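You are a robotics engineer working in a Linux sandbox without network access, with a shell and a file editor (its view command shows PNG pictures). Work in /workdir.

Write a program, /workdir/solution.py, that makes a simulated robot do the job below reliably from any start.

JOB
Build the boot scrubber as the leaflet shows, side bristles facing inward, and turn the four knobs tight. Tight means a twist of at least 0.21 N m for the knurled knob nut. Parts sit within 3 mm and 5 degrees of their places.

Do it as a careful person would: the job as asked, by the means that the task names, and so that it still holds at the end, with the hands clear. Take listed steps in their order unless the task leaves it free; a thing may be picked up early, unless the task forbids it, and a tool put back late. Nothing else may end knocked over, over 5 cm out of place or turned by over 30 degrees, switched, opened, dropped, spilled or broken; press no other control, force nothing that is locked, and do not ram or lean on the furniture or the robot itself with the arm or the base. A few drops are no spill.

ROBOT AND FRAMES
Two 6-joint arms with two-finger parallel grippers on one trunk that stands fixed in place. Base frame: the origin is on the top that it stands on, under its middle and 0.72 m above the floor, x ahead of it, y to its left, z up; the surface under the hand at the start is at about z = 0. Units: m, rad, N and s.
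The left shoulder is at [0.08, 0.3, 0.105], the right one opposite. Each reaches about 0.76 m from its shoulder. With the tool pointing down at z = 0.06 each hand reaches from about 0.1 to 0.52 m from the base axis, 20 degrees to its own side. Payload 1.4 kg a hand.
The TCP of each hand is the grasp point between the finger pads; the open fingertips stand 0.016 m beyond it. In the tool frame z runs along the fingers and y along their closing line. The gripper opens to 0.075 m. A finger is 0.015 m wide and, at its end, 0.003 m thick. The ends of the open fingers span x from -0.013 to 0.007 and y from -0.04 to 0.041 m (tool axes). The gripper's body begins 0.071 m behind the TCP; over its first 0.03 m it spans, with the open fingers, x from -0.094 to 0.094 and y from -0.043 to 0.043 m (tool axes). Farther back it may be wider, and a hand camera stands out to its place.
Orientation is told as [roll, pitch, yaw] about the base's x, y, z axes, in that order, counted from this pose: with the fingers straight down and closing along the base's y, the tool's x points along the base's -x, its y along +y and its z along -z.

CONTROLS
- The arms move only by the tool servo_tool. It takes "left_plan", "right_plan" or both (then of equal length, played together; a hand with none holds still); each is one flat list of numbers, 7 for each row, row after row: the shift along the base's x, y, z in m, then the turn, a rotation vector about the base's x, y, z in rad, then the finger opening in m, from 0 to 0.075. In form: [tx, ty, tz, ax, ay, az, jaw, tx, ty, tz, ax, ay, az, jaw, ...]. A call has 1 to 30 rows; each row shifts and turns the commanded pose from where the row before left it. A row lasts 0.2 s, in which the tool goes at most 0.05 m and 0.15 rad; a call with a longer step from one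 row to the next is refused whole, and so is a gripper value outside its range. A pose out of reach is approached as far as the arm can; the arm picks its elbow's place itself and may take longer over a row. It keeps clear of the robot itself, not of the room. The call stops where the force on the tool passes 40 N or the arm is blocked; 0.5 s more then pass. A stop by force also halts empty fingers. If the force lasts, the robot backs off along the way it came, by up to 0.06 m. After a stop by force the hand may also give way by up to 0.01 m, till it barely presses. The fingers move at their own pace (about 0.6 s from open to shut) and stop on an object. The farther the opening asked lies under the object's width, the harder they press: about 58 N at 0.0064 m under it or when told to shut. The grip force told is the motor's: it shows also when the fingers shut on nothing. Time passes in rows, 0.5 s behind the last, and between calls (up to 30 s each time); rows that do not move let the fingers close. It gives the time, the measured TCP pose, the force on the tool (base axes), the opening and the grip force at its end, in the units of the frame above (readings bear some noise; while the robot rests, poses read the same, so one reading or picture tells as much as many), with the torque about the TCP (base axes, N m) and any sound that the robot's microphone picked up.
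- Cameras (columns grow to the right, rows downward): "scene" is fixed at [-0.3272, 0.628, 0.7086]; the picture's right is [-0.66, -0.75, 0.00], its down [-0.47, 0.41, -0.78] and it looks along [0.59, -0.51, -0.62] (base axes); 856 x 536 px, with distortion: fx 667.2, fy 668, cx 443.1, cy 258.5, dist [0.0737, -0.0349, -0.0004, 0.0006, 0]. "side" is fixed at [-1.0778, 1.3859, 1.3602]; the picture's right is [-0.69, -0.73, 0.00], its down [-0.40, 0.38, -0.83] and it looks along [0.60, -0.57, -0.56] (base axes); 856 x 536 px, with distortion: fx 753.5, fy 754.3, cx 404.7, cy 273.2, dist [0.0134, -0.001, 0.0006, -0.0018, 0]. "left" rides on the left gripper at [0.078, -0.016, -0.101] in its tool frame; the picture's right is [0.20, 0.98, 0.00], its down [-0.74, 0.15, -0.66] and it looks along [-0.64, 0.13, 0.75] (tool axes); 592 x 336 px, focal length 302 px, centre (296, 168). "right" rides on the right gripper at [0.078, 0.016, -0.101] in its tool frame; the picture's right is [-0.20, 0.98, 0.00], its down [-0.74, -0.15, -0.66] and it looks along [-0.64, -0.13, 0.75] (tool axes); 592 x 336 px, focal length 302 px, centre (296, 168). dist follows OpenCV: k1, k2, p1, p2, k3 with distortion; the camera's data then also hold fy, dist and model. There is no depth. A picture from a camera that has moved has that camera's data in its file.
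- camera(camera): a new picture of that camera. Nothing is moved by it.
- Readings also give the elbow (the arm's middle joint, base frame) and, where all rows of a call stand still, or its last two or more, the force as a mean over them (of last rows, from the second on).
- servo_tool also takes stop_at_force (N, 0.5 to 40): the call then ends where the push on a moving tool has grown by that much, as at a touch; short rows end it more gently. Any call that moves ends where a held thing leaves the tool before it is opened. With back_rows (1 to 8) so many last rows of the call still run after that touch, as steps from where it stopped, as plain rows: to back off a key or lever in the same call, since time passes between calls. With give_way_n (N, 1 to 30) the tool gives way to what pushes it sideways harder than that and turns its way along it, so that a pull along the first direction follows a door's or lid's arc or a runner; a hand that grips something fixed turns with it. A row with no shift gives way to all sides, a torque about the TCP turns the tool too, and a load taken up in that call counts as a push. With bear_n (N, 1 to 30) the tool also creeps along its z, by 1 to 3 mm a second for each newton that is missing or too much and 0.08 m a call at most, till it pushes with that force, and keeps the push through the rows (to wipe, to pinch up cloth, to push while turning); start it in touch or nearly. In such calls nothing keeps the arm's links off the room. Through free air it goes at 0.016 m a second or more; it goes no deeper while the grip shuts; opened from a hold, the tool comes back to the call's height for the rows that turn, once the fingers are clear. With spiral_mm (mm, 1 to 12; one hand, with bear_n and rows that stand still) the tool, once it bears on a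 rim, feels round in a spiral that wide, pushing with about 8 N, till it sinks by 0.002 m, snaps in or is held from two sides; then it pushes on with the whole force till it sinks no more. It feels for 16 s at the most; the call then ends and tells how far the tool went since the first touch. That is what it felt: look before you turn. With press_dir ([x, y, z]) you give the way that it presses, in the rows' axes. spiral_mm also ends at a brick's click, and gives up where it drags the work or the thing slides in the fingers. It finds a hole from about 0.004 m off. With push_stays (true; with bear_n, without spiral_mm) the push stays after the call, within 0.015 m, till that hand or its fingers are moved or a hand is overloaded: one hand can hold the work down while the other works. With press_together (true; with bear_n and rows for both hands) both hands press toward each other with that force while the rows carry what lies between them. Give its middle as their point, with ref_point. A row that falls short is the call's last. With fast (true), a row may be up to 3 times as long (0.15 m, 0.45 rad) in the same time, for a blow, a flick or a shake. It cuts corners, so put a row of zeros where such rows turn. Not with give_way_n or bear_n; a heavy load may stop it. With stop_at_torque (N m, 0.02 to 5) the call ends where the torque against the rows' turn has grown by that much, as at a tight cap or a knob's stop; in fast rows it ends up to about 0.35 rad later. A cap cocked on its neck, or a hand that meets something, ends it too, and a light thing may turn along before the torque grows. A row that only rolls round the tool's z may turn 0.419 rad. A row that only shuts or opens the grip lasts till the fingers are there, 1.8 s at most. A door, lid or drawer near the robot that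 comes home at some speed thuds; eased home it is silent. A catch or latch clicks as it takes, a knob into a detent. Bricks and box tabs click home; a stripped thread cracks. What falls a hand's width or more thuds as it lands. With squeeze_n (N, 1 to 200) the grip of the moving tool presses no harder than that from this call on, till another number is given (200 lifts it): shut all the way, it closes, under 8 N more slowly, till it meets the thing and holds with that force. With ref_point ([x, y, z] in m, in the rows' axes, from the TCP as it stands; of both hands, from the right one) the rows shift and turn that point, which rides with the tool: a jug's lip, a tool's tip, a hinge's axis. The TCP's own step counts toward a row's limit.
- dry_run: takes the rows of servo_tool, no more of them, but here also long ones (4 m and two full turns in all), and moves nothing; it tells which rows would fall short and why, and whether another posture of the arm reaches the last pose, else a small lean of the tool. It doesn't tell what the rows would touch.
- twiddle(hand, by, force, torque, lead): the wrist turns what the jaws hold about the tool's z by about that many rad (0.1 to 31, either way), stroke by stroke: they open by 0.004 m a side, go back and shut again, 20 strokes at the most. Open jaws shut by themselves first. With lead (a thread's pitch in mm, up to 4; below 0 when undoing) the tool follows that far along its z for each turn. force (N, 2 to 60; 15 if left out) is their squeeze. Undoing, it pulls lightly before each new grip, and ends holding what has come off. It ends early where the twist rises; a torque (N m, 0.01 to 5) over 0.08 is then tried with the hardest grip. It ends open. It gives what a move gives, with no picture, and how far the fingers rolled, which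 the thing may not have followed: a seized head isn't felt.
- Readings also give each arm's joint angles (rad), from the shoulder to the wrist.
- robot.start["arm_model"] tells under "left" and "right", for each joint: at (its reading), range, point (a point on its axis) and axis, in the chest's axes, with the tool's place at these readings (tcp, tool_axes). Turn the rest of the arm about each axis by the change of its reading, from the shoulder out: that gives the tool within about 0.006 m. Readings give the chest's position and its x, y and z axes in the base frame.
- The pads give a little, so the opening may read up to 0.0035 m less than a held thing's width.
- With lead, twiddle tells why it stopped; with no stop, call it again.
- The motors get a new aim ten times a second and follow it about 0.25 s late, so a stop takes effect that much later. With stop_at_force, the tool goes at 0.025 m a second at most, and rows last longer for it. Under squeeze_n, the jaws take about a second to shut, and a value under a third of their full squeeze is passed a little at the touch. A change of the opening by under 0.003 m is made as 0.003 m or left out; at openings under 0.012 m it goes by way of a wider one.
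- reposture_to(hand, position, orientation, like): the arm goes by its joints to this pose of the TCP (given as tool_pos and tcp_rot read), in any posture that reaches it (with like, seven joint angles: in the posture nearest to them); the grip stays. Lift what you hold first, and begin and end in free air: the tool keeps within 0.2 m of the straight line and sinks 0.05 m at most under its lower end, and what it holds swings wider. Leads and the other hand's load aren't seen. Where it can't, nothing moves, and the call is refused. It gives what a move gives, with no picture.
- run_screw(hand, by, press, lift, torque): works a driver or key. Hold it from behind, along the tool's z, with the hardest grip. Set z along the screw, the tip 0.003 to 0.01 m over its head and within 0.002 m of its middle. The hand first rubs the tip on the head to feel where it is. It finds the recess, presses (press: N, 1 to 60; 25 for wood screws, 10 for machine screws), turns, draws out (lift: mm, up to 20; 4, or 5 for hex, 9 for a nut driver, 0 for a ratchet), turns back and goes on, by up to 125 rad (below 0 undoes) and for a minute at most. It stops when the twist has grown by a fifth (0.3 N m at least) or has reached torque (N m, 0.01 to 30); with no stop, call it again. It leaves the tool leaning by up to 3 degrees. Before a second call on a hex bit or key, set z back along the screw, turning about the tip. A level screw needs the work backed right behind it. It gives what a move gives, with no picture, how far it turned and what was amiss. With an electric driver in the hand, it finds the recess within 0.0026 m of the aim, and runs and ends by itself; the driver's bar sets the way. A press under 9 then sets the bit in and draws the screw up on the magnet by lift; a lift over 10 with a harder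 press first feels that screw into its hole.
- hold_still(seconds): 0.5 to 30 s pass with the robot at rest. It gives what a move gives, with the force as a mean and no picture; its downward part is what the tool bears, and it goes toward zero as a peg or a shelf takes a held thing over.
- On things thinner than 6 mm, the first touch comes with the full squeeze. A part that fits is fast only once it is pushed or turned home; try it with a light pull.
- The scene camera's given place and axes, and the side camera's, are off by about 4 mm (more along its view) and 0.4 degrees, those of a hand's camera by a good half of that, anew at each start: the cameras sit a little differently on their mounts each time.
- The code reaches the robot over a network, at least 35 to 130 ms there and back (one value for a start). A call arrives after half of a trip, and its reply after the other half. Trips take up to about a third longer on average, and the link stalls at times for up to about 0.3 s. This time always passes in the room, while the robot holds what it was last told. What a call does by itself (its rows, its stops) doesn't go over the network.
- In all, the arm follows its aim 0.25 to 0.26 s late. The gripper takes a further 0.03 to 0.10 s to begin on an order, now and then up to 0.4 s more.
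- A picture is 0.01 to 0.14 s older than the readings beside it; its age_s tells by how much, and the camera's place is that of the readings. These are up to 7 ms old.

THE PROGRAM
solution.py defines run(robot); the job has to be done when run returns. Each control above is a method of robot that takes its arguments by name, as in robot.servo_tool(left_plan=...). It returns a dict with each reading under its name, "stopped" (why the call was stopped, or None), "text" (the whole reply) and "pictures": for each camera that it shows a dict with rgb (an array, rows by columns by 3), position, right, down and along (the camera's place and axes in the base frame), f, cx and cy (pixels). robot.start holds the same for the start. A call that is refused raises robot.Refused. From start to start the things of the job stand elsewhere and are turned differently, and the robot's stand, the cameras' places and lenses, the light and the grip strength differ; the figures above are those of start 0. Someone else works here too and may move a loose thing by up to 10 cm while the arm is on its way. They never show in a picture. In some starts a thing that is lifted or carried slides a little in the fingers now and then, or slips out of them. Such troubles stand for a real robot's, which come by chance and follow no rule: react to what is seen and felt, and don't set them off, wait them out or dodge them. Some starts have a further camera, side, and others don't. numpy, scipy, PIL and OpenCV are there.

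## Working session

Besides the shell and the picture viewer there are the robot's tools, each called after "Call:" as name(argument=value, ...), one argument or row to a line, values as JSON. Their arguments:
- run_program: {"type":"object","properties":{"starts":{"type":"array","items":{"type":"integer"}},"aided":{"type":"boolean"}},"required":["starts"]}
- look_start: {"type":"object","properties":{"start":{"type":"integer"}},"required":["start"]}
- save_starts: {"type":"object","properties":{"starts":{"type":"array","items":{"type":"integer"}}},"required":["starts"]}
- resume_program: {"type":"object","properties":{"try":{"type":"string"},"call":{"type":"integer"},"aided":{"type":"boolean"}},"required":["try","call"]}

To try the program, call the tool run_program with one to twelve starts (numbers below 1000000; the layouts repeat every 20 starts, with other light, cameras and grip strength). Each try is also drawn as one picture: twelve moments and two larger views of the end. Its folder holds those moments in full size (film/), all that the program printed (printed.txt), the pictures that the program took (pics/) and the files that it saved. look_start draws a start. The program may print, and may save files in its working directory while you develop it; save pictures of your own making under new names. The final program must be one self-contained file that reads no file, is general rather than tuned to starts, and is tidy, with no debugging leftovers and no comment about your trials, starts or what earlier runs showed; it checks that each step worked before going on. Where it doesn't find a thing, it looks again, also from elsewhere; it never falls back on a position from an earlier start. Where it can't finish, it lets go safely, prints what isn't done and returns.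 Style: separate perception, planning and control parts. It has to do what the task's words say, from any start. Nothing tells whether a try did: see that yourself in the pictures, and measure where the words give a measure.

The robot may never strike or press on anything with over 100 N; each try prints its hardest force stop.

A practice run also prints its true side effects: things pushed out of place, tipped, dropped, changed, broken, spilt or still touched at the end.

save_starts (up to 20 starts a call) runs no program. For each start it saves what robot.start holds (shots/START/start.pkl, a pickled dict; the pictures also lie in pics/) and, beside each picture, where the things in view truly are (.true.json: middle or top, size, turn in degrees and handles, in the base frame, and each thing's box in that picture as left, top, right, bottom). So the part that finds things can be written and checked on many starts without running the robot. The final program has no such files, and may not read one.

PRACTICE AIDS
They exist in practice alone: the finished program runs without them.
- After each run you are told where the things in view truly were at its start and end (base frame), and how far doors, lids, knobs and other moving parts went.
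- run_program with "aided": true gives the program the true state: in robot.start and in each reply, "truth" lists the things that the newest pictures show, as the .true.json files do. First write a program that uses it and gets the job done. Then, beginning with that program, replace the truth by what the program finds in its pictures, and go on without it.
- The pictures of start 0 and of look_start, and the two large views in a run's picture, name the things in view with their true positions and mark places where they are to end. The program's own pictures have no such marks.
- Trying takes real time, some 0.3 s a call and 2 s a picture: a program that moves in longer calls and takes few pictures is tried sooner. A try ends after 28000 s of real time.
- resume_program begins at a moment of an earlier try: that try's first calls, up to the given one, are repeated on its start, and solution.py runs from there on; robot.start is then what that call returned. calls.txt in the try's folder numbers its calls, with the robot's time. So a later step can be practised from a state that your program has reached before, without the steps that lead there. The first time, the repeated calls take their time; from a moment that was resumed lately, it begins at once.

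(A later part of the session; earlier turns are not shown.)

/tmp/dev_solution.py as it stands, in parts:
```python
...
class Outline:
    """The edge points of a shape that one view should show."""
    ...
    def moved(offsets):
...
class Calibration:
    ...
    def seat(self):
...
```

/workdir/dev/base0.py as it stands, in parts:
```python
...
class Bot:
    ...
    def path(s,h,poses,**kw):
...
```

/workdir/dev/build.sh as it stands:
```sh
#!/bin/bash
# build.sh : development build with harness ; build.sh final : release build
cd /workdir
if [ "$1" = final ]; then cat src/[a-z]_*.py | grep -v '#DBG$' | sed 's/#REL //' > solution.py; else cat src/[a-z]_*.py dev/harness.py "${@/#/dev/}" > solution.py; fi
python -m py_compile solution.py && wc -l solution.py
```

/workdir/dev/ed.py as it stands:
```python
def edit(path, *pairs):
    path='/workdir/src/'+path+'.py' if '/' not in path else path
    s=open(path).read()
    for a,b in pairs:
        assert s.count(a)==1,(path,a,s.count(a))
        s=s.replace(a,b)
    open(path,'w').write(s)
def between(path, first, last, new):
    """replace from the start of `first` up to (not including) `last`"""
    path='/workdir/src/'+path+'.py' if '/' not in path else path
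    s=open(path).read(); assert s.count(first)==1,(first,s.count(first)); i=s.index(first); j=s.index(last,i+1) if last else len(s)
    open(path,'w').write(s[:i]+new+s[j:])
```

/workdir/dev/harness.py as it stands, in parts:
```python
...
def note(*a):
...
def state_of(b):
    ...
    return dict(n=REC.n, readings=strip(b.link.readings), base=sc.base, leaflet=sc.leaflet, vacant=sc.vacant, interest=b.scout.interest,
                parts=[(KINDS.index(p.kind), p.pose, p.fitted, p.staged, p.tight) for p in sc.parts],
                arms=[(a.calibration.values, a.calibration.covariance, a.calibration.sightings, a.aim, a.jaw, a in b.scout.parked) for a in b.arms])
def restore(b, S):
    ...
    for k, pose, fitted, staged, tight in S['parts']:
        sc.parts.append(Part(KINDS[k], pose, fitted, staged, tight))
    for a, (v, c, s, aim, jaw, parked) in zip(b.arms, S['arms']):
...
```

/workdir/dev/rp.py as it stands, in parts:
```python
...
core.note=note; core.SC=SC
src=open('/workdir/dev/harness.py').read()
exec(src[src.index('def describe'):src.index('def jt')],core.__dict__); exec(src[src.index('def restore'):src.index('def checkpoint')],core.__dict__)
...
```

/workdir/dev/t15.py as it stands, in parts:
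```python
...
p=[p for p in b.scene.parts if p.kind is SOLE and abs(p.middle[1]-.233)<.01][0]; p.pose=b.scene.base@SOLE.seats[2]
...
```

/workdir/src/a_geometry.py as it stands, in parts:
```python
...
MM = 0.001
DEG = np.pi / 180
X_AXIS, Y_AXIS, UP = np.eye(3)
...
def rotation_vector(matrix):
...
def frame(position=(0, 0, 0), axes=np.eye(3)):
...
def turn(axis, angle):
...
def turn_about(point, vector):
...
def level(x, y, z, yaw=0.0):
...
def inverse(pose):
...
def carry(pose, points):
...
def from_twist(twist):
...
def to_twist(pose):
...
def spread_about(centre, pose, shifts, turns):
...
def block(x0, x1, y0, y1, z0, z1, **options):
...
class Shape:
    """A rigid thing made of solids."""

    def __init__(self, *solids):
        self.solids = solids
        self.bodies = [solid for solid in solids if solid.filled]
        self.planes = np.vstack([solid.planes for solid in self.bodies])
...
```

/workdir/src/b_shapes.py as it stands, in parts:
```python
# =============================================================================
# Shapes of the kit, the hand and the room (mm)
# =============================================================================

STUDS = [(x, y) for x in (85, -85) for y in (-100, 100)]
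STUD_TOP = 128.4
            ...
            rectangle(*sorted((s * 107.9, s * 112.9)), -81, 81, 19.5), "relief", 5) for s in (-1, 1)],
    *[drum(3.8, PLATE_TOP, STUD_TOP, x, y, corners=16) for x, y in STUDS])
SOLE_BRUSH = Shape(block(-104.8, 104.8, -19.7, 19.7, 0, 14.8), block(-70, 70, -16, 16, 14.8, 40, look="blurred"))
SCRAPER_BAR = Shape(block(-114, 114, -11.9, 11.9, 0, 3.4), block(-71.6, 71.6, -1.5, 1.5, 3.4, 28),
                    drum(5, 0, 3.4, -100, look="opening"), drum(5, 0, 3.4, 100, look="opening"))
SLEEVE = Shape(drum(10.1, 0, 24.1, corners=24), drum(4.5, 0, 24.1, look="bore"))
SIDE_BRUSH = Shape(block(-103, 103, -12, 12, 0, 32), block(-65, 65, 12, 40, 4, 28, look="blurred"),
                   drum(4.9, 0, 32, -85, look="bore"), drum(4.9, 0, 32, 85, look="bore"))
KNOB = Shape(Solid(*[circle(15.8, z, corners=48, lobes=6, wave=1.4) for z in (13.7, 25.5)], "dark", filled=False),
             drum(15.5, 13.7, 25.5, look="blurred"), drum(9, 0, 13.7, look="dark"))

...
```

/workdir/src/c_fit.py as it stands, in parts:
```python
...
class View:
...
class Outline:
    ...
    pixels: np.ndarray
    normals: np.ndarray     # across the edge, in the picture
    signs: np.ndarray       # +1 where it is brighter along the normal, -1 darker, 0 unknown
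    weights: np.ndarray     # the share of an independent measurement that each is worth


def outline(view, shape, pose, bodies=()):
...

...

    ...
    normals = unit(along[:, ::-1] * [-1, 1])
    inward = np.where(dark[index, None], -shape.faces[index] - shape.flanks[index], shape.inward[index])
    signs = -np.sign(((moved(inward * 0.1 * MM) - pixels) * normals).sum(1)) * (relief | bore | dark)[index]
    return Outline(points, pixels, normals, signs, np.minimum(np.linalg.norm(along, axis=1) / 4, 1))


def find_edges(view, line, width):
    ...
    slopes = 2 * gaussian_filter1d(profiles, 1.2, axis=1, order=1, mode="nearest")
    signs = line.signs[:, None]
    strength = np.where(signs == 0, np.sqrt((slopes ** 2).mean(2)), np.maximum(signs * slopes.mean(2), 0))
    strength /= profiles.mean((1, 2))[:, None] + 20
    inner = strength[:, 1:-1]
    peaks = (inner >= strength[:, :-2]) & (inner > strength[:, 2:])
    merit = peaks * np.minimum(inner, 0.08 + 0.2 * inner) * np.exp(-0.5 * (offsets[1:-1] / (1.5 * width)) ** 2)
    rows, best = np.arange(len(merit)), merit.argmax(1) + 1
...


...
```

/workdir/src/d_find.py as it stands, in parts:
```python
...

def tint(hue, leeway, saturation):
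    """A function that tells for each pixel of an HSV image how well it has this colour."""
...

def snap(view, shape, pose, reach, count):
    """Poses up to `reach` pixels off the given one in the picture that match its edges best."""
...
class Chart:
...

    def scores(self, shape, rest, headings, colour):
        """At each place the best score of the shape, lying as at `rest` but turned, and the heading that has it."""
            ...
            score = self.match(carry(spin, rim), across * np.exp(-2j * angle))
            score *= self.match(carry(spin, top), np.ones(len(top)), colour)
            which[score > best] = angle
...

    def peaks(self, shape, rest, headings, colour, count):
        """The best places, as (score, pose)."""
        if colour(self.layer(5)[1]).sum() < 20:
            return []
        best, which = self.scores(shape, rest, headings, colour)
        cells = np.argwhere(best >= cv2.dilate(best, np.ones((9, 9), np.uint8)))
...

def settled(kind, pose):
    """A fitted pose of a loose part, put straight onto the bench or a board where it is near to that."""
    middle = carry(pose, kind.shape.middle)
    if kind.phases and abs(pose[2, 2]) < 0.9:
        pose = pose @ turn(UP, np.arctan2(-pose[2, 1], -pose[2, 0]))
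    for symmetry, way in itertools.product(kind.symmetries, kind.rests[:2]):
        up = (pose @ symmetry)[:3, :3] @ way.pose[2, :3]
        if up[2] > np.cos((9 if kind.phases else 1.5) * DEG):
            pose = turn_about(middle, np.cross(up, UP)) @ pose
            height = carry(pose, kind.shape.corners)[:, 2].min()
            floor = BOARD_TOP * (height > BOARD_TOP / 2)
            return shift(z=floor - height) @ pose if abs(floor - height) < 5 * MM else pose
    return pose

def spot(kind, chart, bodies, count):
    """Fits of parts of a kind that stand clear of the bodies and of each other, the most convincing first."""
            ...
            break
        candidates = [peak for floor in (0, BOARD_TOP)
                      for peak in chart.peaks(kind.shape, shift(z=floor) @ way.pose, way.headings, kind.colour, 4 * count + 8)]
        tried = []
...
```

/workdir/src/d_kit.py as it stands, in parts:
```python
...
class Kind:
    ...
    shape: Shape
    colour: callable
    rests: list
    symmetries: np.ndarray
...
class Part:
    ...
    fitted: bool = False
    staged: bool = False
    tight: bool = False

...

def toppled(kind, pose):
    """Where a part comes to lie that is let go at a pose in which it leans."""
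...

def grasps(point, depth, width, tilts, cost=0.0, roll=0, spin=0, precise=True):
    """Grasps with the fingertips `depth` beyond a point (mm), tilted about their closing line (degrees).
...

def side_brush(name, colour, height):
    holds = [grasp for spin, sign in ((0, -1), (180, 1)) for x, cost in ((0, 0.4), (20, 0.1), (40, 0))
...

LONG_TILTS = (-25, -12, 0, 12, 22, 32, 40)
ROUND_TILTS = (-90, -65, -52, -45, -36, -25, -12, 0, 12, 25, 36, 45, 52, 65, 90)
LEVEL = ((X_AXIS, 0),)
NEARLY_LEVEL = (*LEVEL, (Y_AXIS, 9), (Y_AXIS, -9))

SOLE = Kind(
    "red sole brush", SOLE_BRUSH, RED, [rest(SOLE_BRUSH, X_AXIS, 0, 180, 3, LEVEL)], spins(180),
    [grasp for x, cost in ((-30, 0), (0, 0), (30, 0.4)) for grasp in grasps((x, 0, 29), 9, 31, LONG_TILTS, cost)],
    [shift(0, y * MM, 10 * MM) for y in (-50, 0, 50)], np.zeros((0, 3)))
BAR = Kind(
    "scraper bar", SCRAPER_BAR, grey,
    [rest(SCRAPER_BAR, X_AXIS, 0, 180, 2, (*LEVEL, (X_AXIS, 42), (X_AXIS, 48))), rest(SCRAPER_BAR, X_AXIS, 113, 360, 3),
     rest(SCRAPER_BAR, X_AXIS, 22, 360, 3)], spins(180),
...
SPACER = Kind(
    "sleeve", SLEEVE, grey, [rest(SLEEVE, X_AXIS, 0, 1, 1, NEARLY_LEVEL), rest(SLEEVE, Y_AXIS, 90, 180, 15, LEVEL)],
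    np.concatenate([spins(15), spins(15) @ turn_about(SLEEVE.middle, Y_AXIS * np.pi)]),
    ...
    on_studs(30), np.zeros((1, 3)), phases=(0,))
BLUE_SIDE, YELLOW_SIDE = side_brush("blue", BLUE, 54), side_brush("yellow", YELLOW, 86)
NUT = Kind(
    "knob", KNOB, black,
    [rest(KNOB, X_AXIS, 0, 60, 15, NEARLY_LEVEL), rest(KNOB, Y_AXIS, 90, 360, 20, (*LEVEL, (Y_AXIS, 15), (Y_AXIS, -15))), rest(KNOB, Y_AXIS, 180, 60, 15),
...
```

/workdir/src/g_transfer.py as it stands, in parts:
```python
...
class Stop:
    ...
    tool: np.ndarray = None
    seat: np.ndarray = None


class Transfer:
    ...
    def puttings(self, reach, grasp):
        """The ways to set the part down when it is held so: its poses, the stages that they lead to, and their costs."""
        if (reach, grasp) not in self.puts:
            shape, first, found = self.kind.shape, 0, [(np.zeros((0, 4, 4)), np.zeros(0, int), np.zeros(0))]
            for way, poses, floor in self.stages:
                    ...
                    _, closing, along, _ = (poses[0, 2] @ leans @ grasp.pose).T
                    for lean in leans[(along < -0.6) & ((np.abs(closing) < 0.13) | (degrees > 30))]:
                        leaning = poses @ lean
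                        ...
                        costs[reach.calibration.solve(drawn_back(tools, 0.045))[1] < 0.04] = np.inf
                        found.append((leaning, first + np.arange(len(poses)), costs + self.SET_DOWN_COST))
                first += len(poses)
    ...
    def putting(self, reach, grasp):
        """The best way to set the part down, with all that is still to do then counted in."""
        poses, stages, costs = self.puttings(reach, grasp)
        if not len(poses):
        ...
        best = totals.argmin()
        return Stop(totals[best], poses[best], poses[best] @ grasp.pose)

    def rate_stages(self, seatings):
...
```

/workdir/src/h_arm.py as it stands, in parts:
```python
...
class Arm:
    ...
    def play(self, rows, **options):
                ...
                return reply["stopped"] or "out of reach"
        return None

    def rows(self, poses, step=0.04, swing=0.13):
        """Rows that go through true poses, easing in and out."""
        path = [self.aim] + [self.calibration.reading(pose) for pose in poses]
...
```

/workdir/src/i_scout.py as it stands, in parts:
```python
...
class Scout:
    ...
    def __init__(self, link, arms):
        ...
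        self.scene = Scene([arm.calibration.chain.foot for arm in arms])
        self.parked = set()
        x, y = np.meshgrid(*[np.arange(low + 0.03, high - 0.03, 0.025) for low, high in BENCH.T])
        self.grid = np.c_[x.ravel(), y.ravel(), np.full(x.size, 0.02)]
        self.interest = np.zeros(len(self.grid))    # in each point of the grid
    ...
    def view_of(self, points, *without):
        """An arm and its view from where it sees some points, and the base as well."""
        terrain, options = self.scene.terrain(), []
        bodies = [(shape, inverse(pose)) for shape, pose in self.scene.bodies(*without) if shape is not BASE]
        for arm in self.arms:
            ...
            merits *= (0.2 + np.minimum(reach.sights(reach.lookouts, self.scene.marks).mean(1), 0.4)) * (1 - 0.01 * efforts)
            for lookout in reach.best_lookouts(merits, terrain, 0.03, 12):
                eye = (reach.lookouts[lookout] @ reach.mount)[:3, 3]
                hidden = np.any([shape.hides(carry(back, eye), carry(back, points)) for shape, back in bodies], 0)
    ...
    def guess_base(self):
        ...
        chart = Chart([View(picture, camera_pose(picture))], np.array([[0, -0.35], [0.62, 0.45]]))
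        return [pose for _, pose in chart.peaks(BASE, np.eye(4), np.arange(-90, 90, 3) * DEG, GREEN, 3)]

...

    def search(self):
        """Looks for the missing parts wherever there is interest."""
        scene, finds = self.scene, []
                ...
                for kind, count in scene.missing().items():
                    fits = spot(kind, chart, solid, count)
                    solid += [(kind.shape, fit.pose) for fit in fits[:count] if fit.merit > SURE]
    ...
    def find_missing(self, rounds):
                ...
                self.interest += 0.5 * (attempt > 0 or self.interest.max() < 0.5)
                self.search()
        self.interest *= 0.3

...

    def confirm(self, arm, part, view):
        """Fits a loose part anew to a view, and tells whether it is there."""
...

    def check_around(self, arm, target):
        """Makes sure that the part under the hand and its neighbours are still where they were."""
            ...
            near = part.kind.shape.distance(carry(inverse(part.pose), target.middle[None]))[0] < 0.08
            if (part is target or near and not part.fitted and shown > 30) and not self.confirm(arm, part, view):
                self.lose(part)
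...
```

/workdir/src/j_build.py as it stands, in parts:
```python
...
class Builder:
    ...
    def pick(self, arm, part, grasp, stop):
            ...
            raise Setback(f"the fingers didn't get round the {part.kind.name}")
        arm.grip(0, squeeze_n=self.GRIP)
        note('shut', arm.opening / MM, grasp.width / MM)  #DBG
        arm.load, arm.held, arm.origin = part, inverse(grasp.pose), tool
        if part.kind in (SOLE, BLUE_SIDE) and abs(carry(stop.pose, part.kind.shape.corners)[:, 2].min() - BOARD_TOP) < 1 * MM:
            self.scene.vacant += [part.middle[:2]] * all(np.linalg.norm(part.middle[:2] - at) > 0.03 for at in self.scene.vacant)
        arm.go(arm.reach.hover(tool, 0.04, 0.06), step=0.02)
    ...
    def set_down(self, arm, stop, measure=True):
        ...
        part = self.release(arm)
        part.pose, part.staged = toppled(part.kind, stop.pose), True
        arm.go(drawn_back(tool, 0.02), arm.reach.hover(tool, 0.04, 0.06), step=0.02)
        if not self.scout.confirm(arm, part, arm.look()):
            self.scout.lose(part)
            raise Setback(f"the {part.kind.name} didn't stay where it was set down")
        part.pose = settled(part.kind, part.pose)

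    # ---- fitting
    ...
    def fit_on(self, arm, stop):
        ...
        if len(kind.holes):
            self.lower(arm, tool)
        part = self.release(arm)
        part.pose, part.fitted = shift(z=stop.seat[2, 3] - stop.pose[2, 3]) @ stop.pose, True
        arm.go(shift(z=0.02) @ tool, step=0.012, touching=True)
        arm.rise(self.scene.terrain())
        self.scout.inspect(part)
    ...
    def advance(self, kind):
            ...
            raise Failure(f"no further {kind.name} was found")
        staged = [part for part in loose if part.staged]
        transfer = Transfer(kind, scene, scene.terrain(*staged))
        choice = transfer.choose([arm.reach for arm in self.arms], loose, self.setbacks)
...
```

View /workdir/v/a.png

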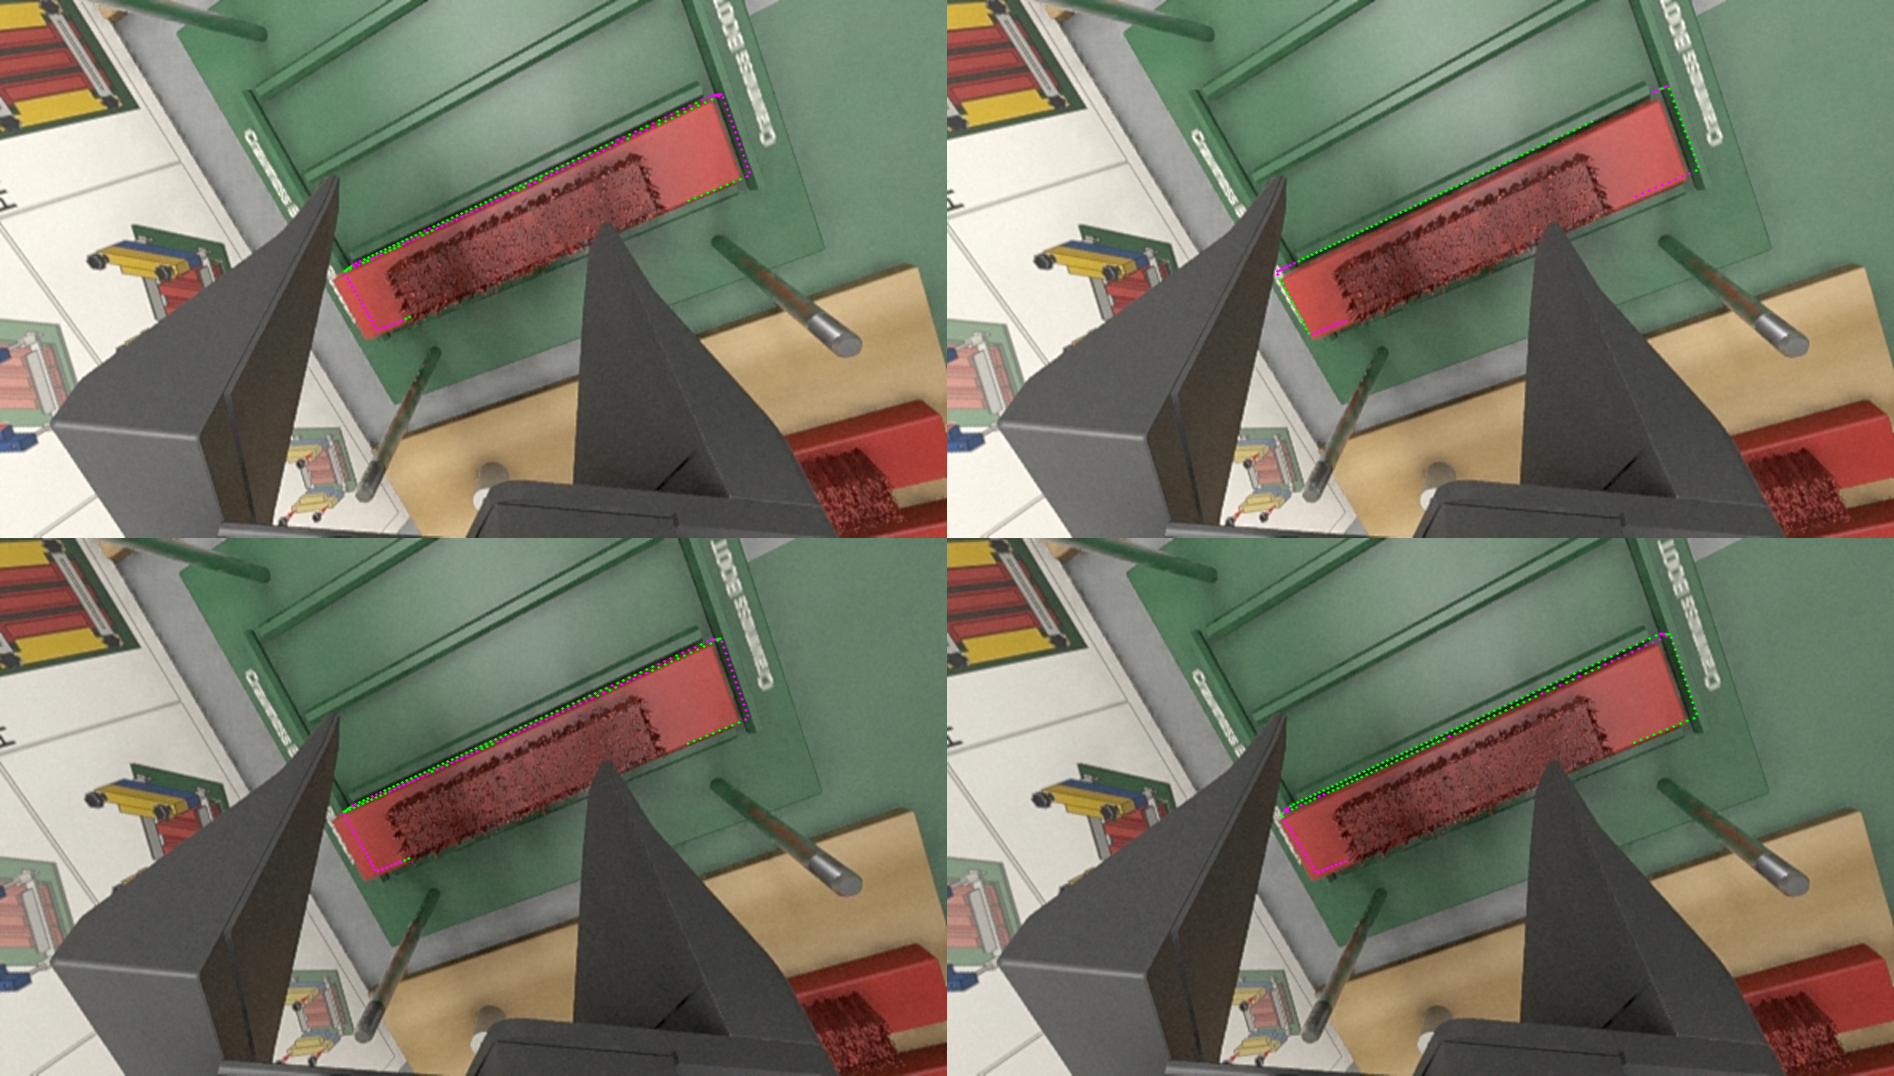

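```bash
cd /workdir/dev; sed -n '/^\[  73/,/^\[  92/p' ../runs/016_start3/notes.txt | grep "confirm\|load\|down\|line" | cut -c1-130; python rec.py 016 75 77 81 92 111 113 117 131 137
```

```text
[  75  182.7   50] confirm red sole brush 0.99 59 [0.3 0.9 0. ] [ 0.2 -1.   0.1]
[  75  182.7   50] confirm red sole brush 0.99 99 [0.9 1.7 0.9] [-0.9 -0.1 -0. ]
[  77  184.2   50] confirm red sole brush 0.99 56 [0.2 0.  0. ] [-0.  -0.1  0.1]
[  77  184.2   50] confirm red sole brush 0.99 83 [ 0.4 -0.   0.3] [-0.1 -0.   0. ]
[  78  185.8   50] down [ 1.8 -0.9  0.4  0.  -0.1  0.2]
[  81  189.0   50]   load red sole brush 0.97 23 [ 0.  -0.3 -1.   0.1  1.2 -0.4]
[  83  192.3   50]   load red sole brush 1.0 25 [-0.  -0.3 -0.3  0.1  0.2  0. ]
[  87  195.8   50]   load red sole brush 0.99 24 [-0.   0.  -0.3 -0.   0.2  0.1]
[  87  195.8   50]   line [[-1.4, 0.5, -1.5], [-1.4, 0.7, -3.2]] [0.3 0.5 0.1]
[  90  197.7   51]   load red sole brush 0.99 25 [-0.  -0.2 -0.1  0.1 -0.2  0.1]
[  90  197.7   51]   line [[0.6, 0.7, -0.4], [0.6, 0.7, 0.7]] [ 0.1 -0.3 -0. ]
[  92  199.7   51]   load red sole brush 0.99 25 [ 0.   0.1  0.  -0.  -0.3  0. ]
[75, 77, 81, 92, 111, 113, 117, 131, 137]
```

View /workdir/v/a.png

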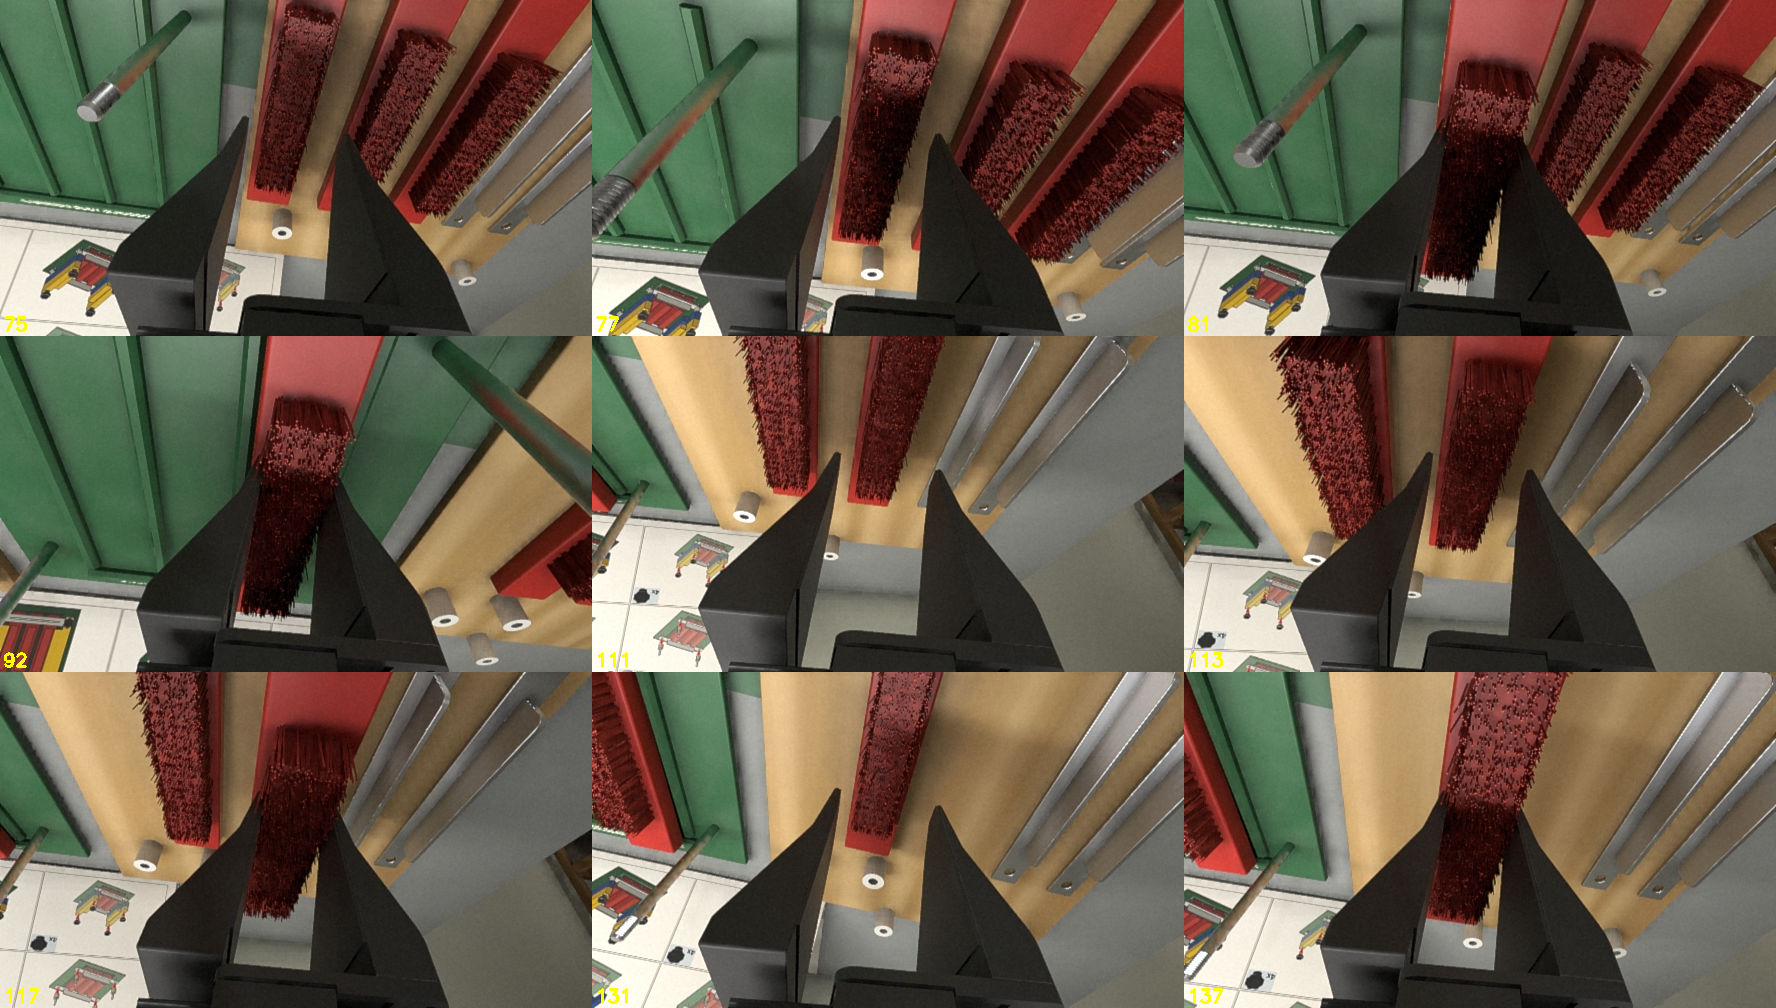

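```bash
cd /workdir/dev; grep "find\|skip" ../runs/016_start3/notes.txt | sed -n '20,60p' | grep "red" | cut -c1-130; python rec.py 016 141 143 145 147 149 151 153 155 165
```

```text
[ 151  274.7   66] find red sole brush 0.18 0.43 red sole brush [290.5 220.5  37.1] yaw 173 tilt 9
[ 357  491.5   94] find red sole brush 0.16 0.34 red sole brush [294.4 353.9  33.7] yaw 0 tilt 6
[141, 143, 145, 147, 149, 151, 153, 155, 165]
```

View /workdir/v/a.png

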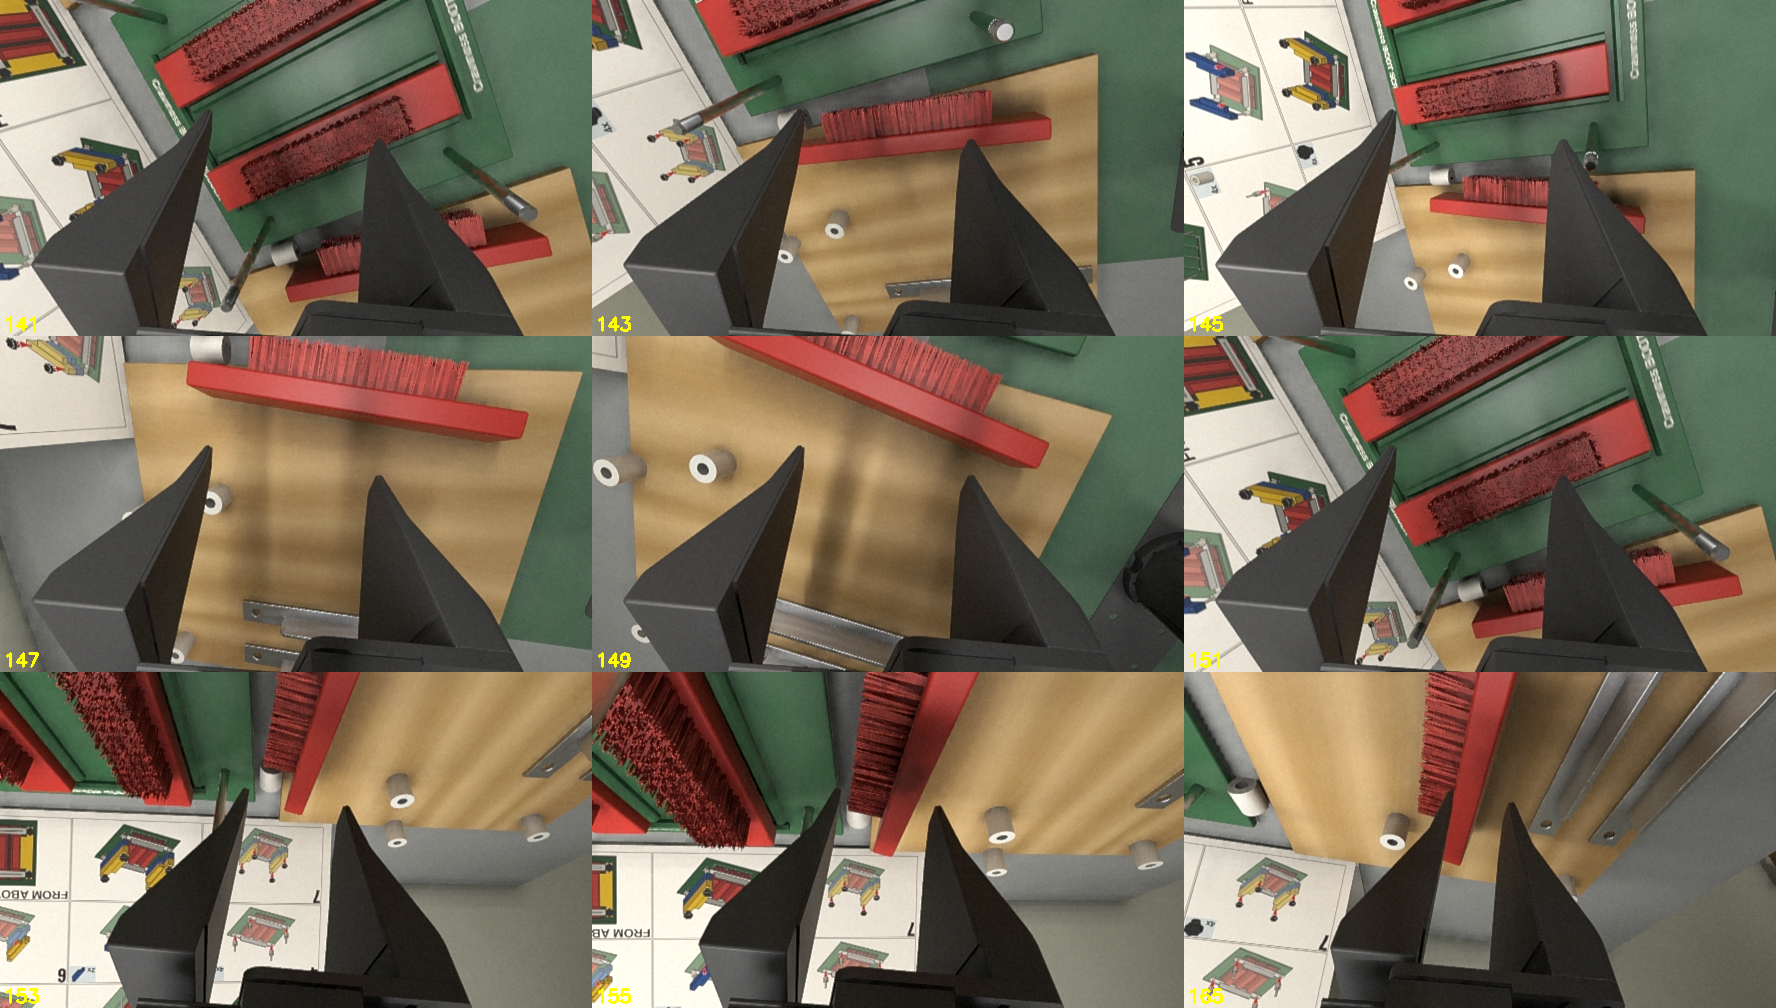

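```bash
cd /workdir; python - <<'E'
import sys; sys.path.insert(0,'dev')
from ed import *
s=open('src/d_find.py').read()
i=s.index('def tint('); j=s.index('def snap(')
colours=s[i:j]; open('src/d_find.py','w').write(s[:i]+s[j:])
edit('a_geometry',('''    """A rigid thing made of solids."""

    def __init__(self, *solids):
        self.solids = solids
''','''    """A rigid thing made of solids. The colour of a `vivid` one shows right up to its edges."""

    def __init__(self, *solids, colour=None, vivid=False):
        self.solids, self.colour, self.vivid = solids, colour, vivid
'''))
edit('b_shapes',('''# Shapes of the kit, the hand and the room (mm)
# =============================================================================

''','''# Colours and shapes of the kit, the hand and the room (mm)
# =============================================================================

'''+colours.rstrip()+'\n\n'),
('for x, y in STUDS])','for x, y in STUDS], colour=GREEN)'),
('14.8, 40, look="blurred"))','14.8, 40, look="blurred"),\n                   colour=RED, vivid=True)'),
('100, look="opening"))','100, look="opening"), colour=grey)'),
('24.1, look="bore"))','24.1, look="bore"), colour=grey)'),
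('''SIDE_BRUSH = Shape(block(-103, 103, -12, 12, 0, 32), block(-65, 65, 12, 40, 4, 28, look="blurred"),
                   drum(4.9, 0, 32, -85, look="bore"), drum(4.9, 0, 32, 85, look="bore"))
''','''BLUE_BRUSH, YELLOW_BRUSH = (
    Shape(block(-103, 103, -12, 12, 0, 32), block(-65, 65, 12, 40, 4, 28, look="blurred"),
          drum(4.9, 0, 32, -85, look="bore"), drum(4.9, 0, 32, 85, look="bore"), colour=colour, vivid=True)
    for colour in (BLUE, YELLOW))
'''),
('13.7, look="dark"))','13.7, look="dark"), colour=black)'))
edit('c_fit',
('''    normals: np.ndarray     # across the edge, in the picture
''','''    normals: np.ndarray     # across the edge, in the picture, away from the solid
'''),
('''    weights: np.ndarray     # the share of an independent measurement that each is worth
''','''    weights: np.ndarray     # the share of an independent measurement that each is worth
    colour: callable        # that must show behind the edges whose sign is unknown, if any
'''),
('''    inward = np.where(dark[index, None], -shape.faces[index] - shape.flanks[index], shape.inward[index])
    signs = -np.sign(((moved(inward * 0.1 * MM) - pixels) * normals).sum(1)) * (relief | bore | dark)[index]
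    return Outline(points, pixels, normals, signs, np.minimum(np.linalg.norm(along, axis=1) / 4, 1))
''','''    inward = np.where((relief | bore)[index, None], shape.inward[index], -shape.faces[index] - shape.flanks[index])
    normals[((moved(inward * 0.1 * MM) - pixels) * normals).sum(1) > 0] *= -1
    weights = np.minimum(np.linalg.norm(along, axis=1) / 4, 1)
    return Outline(points, pixels, normals, (relief | bore | dark)[index], weights, shape.vivid and shape.colour)
'''),
('''    signs: np.ndarray       # +1 where it is brighter along the normal, -1 darker, 0 unknown
''','''    shaded: np.ndarray      # where it is known to get brighter along the normal
'''),
('that must show behind the edges whose sign is unknown, if any','that shows behind the other edges, if one is known'),
('''    signs = line.signs[:, None]
    strength = np.where(signs == 0, np.sqrt((slopes ** 2).mean(2)), np.maximum(signs * slopes.mean(2), 0))
''','''    shaded = line.shaded[:, None]
    strength = np.where(shaded, np.maximum(slopes.mean(2), 0), np.sqrt((slopes ** 2).mean(2)))
'''),
('''    merit = peaks * np.minimum''','''    if line.colour:
        behind = line.colour(cv2.cvtColor(profiles, cv2.COLOR_RGB2HSV))[:, np.maximum(np.arange(1, len(offsets) - 1) - 4, 0)]
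        peaks &= shaded | (behind > 0.3)
    merit = peaks * np.minimum'''))
edit('d_find',
('def scores(self, shape, rest, headings, colour):','def scores(self, shape, rest, headings):'),
('np.ones(len(top)), colour)','np.ones(len(top)), shape.colour)'),
('def peaks(self, shape, rest, headings, colour, count):','def peaks(self, shape, rest, headings, count):'),
('if colour(self.layer(5)[1])','if shape.colour(self.layer(5)[1])'),
('self.scores(shape, rest, headings, colour)','self.scores(shape, rest, headings)'),
('way.headings, kind.colour, 4','way.headings, 4'),
('def spot(kind, chart, bodies, count):','def spot(kind, chart, bodies, count, floors):'),
('for floor in (0, BOARD_TOP)\n','for floor in floors\n'))
between('d_find','def settled(','def spot(','''def settled(kind, pose):
    """A fitted pose of a loose part, put level if it nearly lies as it would on a level top."""
    middle = carry(pose, kind.shape.middle)
    if kind.phases and abs(pose[2, 2]) < 0.9:
        pose = pose @ turn(UP, np.arctan2(-pose[2, 1], -pose[2, 0]))
    ups = np.array([(pose @ symmetry)[:3, :3] @ way.pose[2, :3] for symmetry in kind.symmetries for way in kind.rests])
    levelled = turn_about(middle, np.cross(ups[ups[:, 2].argmax()], UP)) @ pose
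    change = np.linalg.norm(carry(levelled, kind.shape.corners) - carry(pose, kind.shape.corners), axis=1).max()
    return levelled if change < 3 * MM else pose


''')
edit('i_scout',('3) * DEG, GREEN, 3)','3) * DEG, 3)'),
('    def search(self):\n        """Looks for the missing parts wherever there is interest."""','    def search(self, floors):\n        """Looks for the missing parts wherever there is interest, lying at any of some heights."""'),
('spot(kind, chart, solid, count)','spot(kind, chart, solid, count, floors)'),
('                self.search()\n','                self.search((0, BOARD_TOP, 0.026, 0.05)[:2 + 2 * (attempt > 0)])\n'),
('''        terrain, options = self.scene.terrain(), []
        bodies = [(shape''','''        terrain, options = self.scene.terrain(), []
        bodies = [(shape'''),
('''            for lookout in reach.best_lookouts(merits, terrain, 0.03, 12):
''','''            for tool in self.visited[-2:]:
                merits *= np.minimum(0.3 + np.linalg.norm((reach.lookouts - tool)[:, :3] @ reach.mount[:, 3], axis=1) / 0.15, 1)
            for lookout in reach.best_lookouts(merits, terrain, 0.03, 12):
'''),
('''            return None
        return arm.look()
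''','''            return None
        self.visited.append(arm.pose)
        return arm.look()
'''),
('''        self.parked = set()
''','''        self.parked = set()
        self.visited = []       # the tools' poses at the lookouts
'''))
between('i_scout','    def confirm(','    def check_around','''    def confirm(self, part, view, refine=True):
        """Tells whether a view shows a loose part, and fits it anew if it has shifted or is to be refined."""
        bodies, centre = self.scene.bodies(part), frame(part.middle)
        fit = locate(part.kind, part.pose, spread_about(centre, part.pose, 1.3, (0.5, 0.5, 0.7)), [view], bodies, 1)
        if fit.support < 0.75:
            other = locate(part.kind, part.pose, spread_about(centre, part.pose, (4, 4, 2.5), (3, 3, 4)), [view], bodies)
            if other.support > fit.support + 0.1:
                fit, refine = other, True
        note('confirm', part.kind.name, round(fit.support, 2), round(fit.amount), (carry(fit.pose, part.kind.shape.middle) - part.middle) / MM, rotation_vector(fit.pose[:3, :3] @ part.pose[:3, :3].T) / DEG)  #DBG
        if fit.support > 0.5 and refine:
            part.pose = fit.pose
        return fit.support > 0.5

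''')
edit('i_scout',('not self.confirm(arm, part, view):','not self.confirm(part, view, part is target):'))
edit('d_kit',('    colour: callable\n',''),('    staged: bool = False\n',''),
('''    "red sole brush", SOLE_BRUSH, RED, [rest(SOLE_BRUSH, X_AXIS, 0, 180, 3, LEVEL)], spins(180),
    [grasp for x, cost in ((-30, 0), (0, 0), (30, 0.4)) for grasp in grasps((x, 0, 29), 9, 31, LONG_TILTS, cost)],
''','''    "red sole brush", SOLE_BRUSH,
    [rest(SOLE_BRUSH, X_AXIS, 0, 180, 3, TOPPLING), rest(SOLE_BRUSH, X_AXIS, 90, 360, 3, TOPPLING[1:]),
     rest(SOLE_BRUSH, X_AXIS, 180, 180, 3)], spins(180),
    [grasp for x, cost in ((-30, 0), (0, 0), (30, 0.4)) for grasp in grasps((x, 0, 29), 9, 31, LONG_TILTS, cost)]
    + righting((0, 12, 20), 40, -90) + righting((0, 0, 5), 40, 180),
'''),
('''    "scraper bar", SCRAPER_BAR, grey,
    [rest(SCRAPER_BAR, X_AXIS, 0, 180, 2, (*LEVEL, (X_AXIS, 42), (X_AXIS, 48))), rest''','''    "scraper bar", SCRAPER_BAR,
    [rest(SCRAPER_BAR, X_AXIS, 0, 180, 2, TOPPLING), rest'''),
('"sleeve", SLEEVE, grey, [','"sleeve", SLEEVE, ['),('"knob", KNOB, black,','"knob", KNOB,'),
('side_brush("blue", BLUE, 54), side_brush("yellow", YELLOW, 86)','side_brush("blue", BLUE_BRUSH, 54), side_brush("yellow", YELLOW_BRUSH, 86)'),
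('''NEARLY_LEVEL = (*LEVEL, (Y_AXIS, 9), (Y_AXIS, -9))
''','''NEARLY_LEVEL = (*LEVEL, (Y_AXIS, 9), (Y_AXIS, -9))
TOPPLING = (*LEVEL, (X_AXIS, 42), (X_AXIS, 48))
'''))
between('d_kit','def toppled(','def grasps(','')
between('d_kit','def side_brush(','LONG_TILTS = ','''def righting(point, width, roll):
    """Grasps on a long part that has fallen over, by which it can be tipped."""
    return [grasp for spin in (0, 180) for x in (-25, 25)
            for grasp in grasps(np.add(point, (x, 0, 0)), 8, width, (0, 20), 1, roll, spin, precise=False)]


def side_brush(name, shape, height):
    holds = [grasp for spin, sign in ((0, -1), (180, 1)) for x, cost in ((0, 0.4), (20, 0.1), (40, 0))
             for grasp in grasps((sign * x, 14, 20), 9, 52, LONG_TILTS, cost, spin=spin)]
    holds += [grasp for spin in (0, 180) for grasp in grasps((0, 14, 22), 6, 52, (0, 12, 25), 0.7, spin=spin)]
    return Kind(
        f"{name} side brush", shape,
        [rest(shape, X_AXIS, 0, 360, 3, (*LEVEL, (X_AXIS, 38), (X_AXIS, -45))), rest(shape, X_AXIS, 90, 180, 3),
         rest(shape, X_AXIS, -90, 180, 3)], np.array([np.eye(4), turn_about(shape.middle, Y_AXIS * np.pi)]),
        holds + righting((0, 30, 16), 24, -90) + righting((0, -2, 16), 32, 90),
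        [level(0, y * MM, height * MM, yaw) for y, yaw in ((-100, 0), (100, np.pi))],
        np.array([[-85, 0, 0], [85, 0, 0]]) * MM)


''')
edit('j_build',
('''        arm.grip(0, squeeze_n=self.GRIP)
        note('shut', arm.opening / MM, grasp.width / MM)  #DBG
        arm.load, arm.held, arm.origin = part, inverse(grasp.pose), tool
        if part.kind in (SOLE, BLUE_SIDE) and abs(carry(stop.pose, part.kind.shape.corners)[:, 2].min() - BOARD_TOP) < 1 * MM:
''','''        short = from_twist(to_twist(inverse(arm.pose) @ tool) * [1, 0, 1, 0, 1, 0])     # the pads put the rest right
        arm.grip(0, squeeze_n=self.GRIP)
        note('shut', arm.opening / MM, grasp.width / MM)  #DBG
        arm.load, arm.held, arm.origin = part, short @ inverse(grasp.pose), arm.pose
        if part.kind in (SOLE, BLUE_SIDE) and abs(carry(part.pose, part.kind.shape.corners)[:, 2] - BOARD_TOP).min() < 4 * MM:
'''),
('''        part.pose, part.staged = toppled(part.kind, stop.pose), True
''',''),
('''        if not self.scout.confirm(arm, part, arm.look()):
            self.scout.lose(part)
            raise Setback(f"the {part.kind.name} didn't stay where it was set down")
        part.pose = settled(part.kind, part.pose)
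''','''        if stop.topples or not self.scout.confirm(part, arm.look()):
            self.scout.lose(part)
        part.pose = settled(part.kind, part.pose)
'''),
('''        staged = [part for part in loose if part.staged]
''','''        staged = [part for part in loose if part.middle[0] < STAGE_EDGE][:1]
'''),
('''            self.lower(arm, tool)
''','''            self.lower(arm, tool)
        else:
            for way in (-3.5, 3.5, 0):
                arm.go(frame(way * MM * stop.seat[:3, 0] - 3 * MM * UP) @ tool, step=0.006, touching=True)
'''))
edit('g_transfer',('''    seat: np.ndarray = None
''','''    seat: np.ndarray = None
    topples: bool = False
'''),
('''        return Stop(totals[best], poses[best], poses[best] @ grasp.pose)
''','''        return Stop(totals[best], poses[best], poses[best] @ grasp.pose, topples=leans[best] > 12)
'''),
('poses, stages, costs = self.puttings','poses, leans, stages, costs = self.puttings'),
('its poses, the stages that they lead to, and their costs."""','its poses and leans, the stages they lead to, their costs."""'),
('[(np.zeros((0, 4, 4)), np.zeros(0, int), np.zeros(0))]','[(np.zeros((0, 4, 4)), [], np.zeros(0, int), [])]'),
('(degrees > 30))]','(abs(degrees) > 30))]'),
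('found.append((leaning, first + np.arange(len(poses)), costs + self.SET_DOWN_COST))','found.append((leaning, [abs(degrees)] * len(poses), first + np.arange(len(poses)), costs + self.SET_DOWN_COST))'))
edit('/workdir/dev/harness.py',('p.fitted, p.staged, p.tight','p.fitted, 0, p.tight'),('fitted, staged, tight))','fitted, tight))'))
E
bash dev/build.sh; cd dev; python t15.py
```

```text
2177 solution.py
   base 0.9 586 [0.8 1.  0.5 0.  0.  0.2] 1.7
0.7811493315764464 129.81053971037204 [ 3.  -0.   4.5] 0.7790379986475945 129.4502373169169 [ 3.  -0.   4.5]
   base 0.9 585 [0.5 0.9 0.1 0.  0.1 0.2] 1.4
0.7745321625063838 129.98583009928046 [ 3.4 -0.2  4.5] 0.7784476216101196 124.97451669604742 [ 3.4 -0.2  4.5]
```

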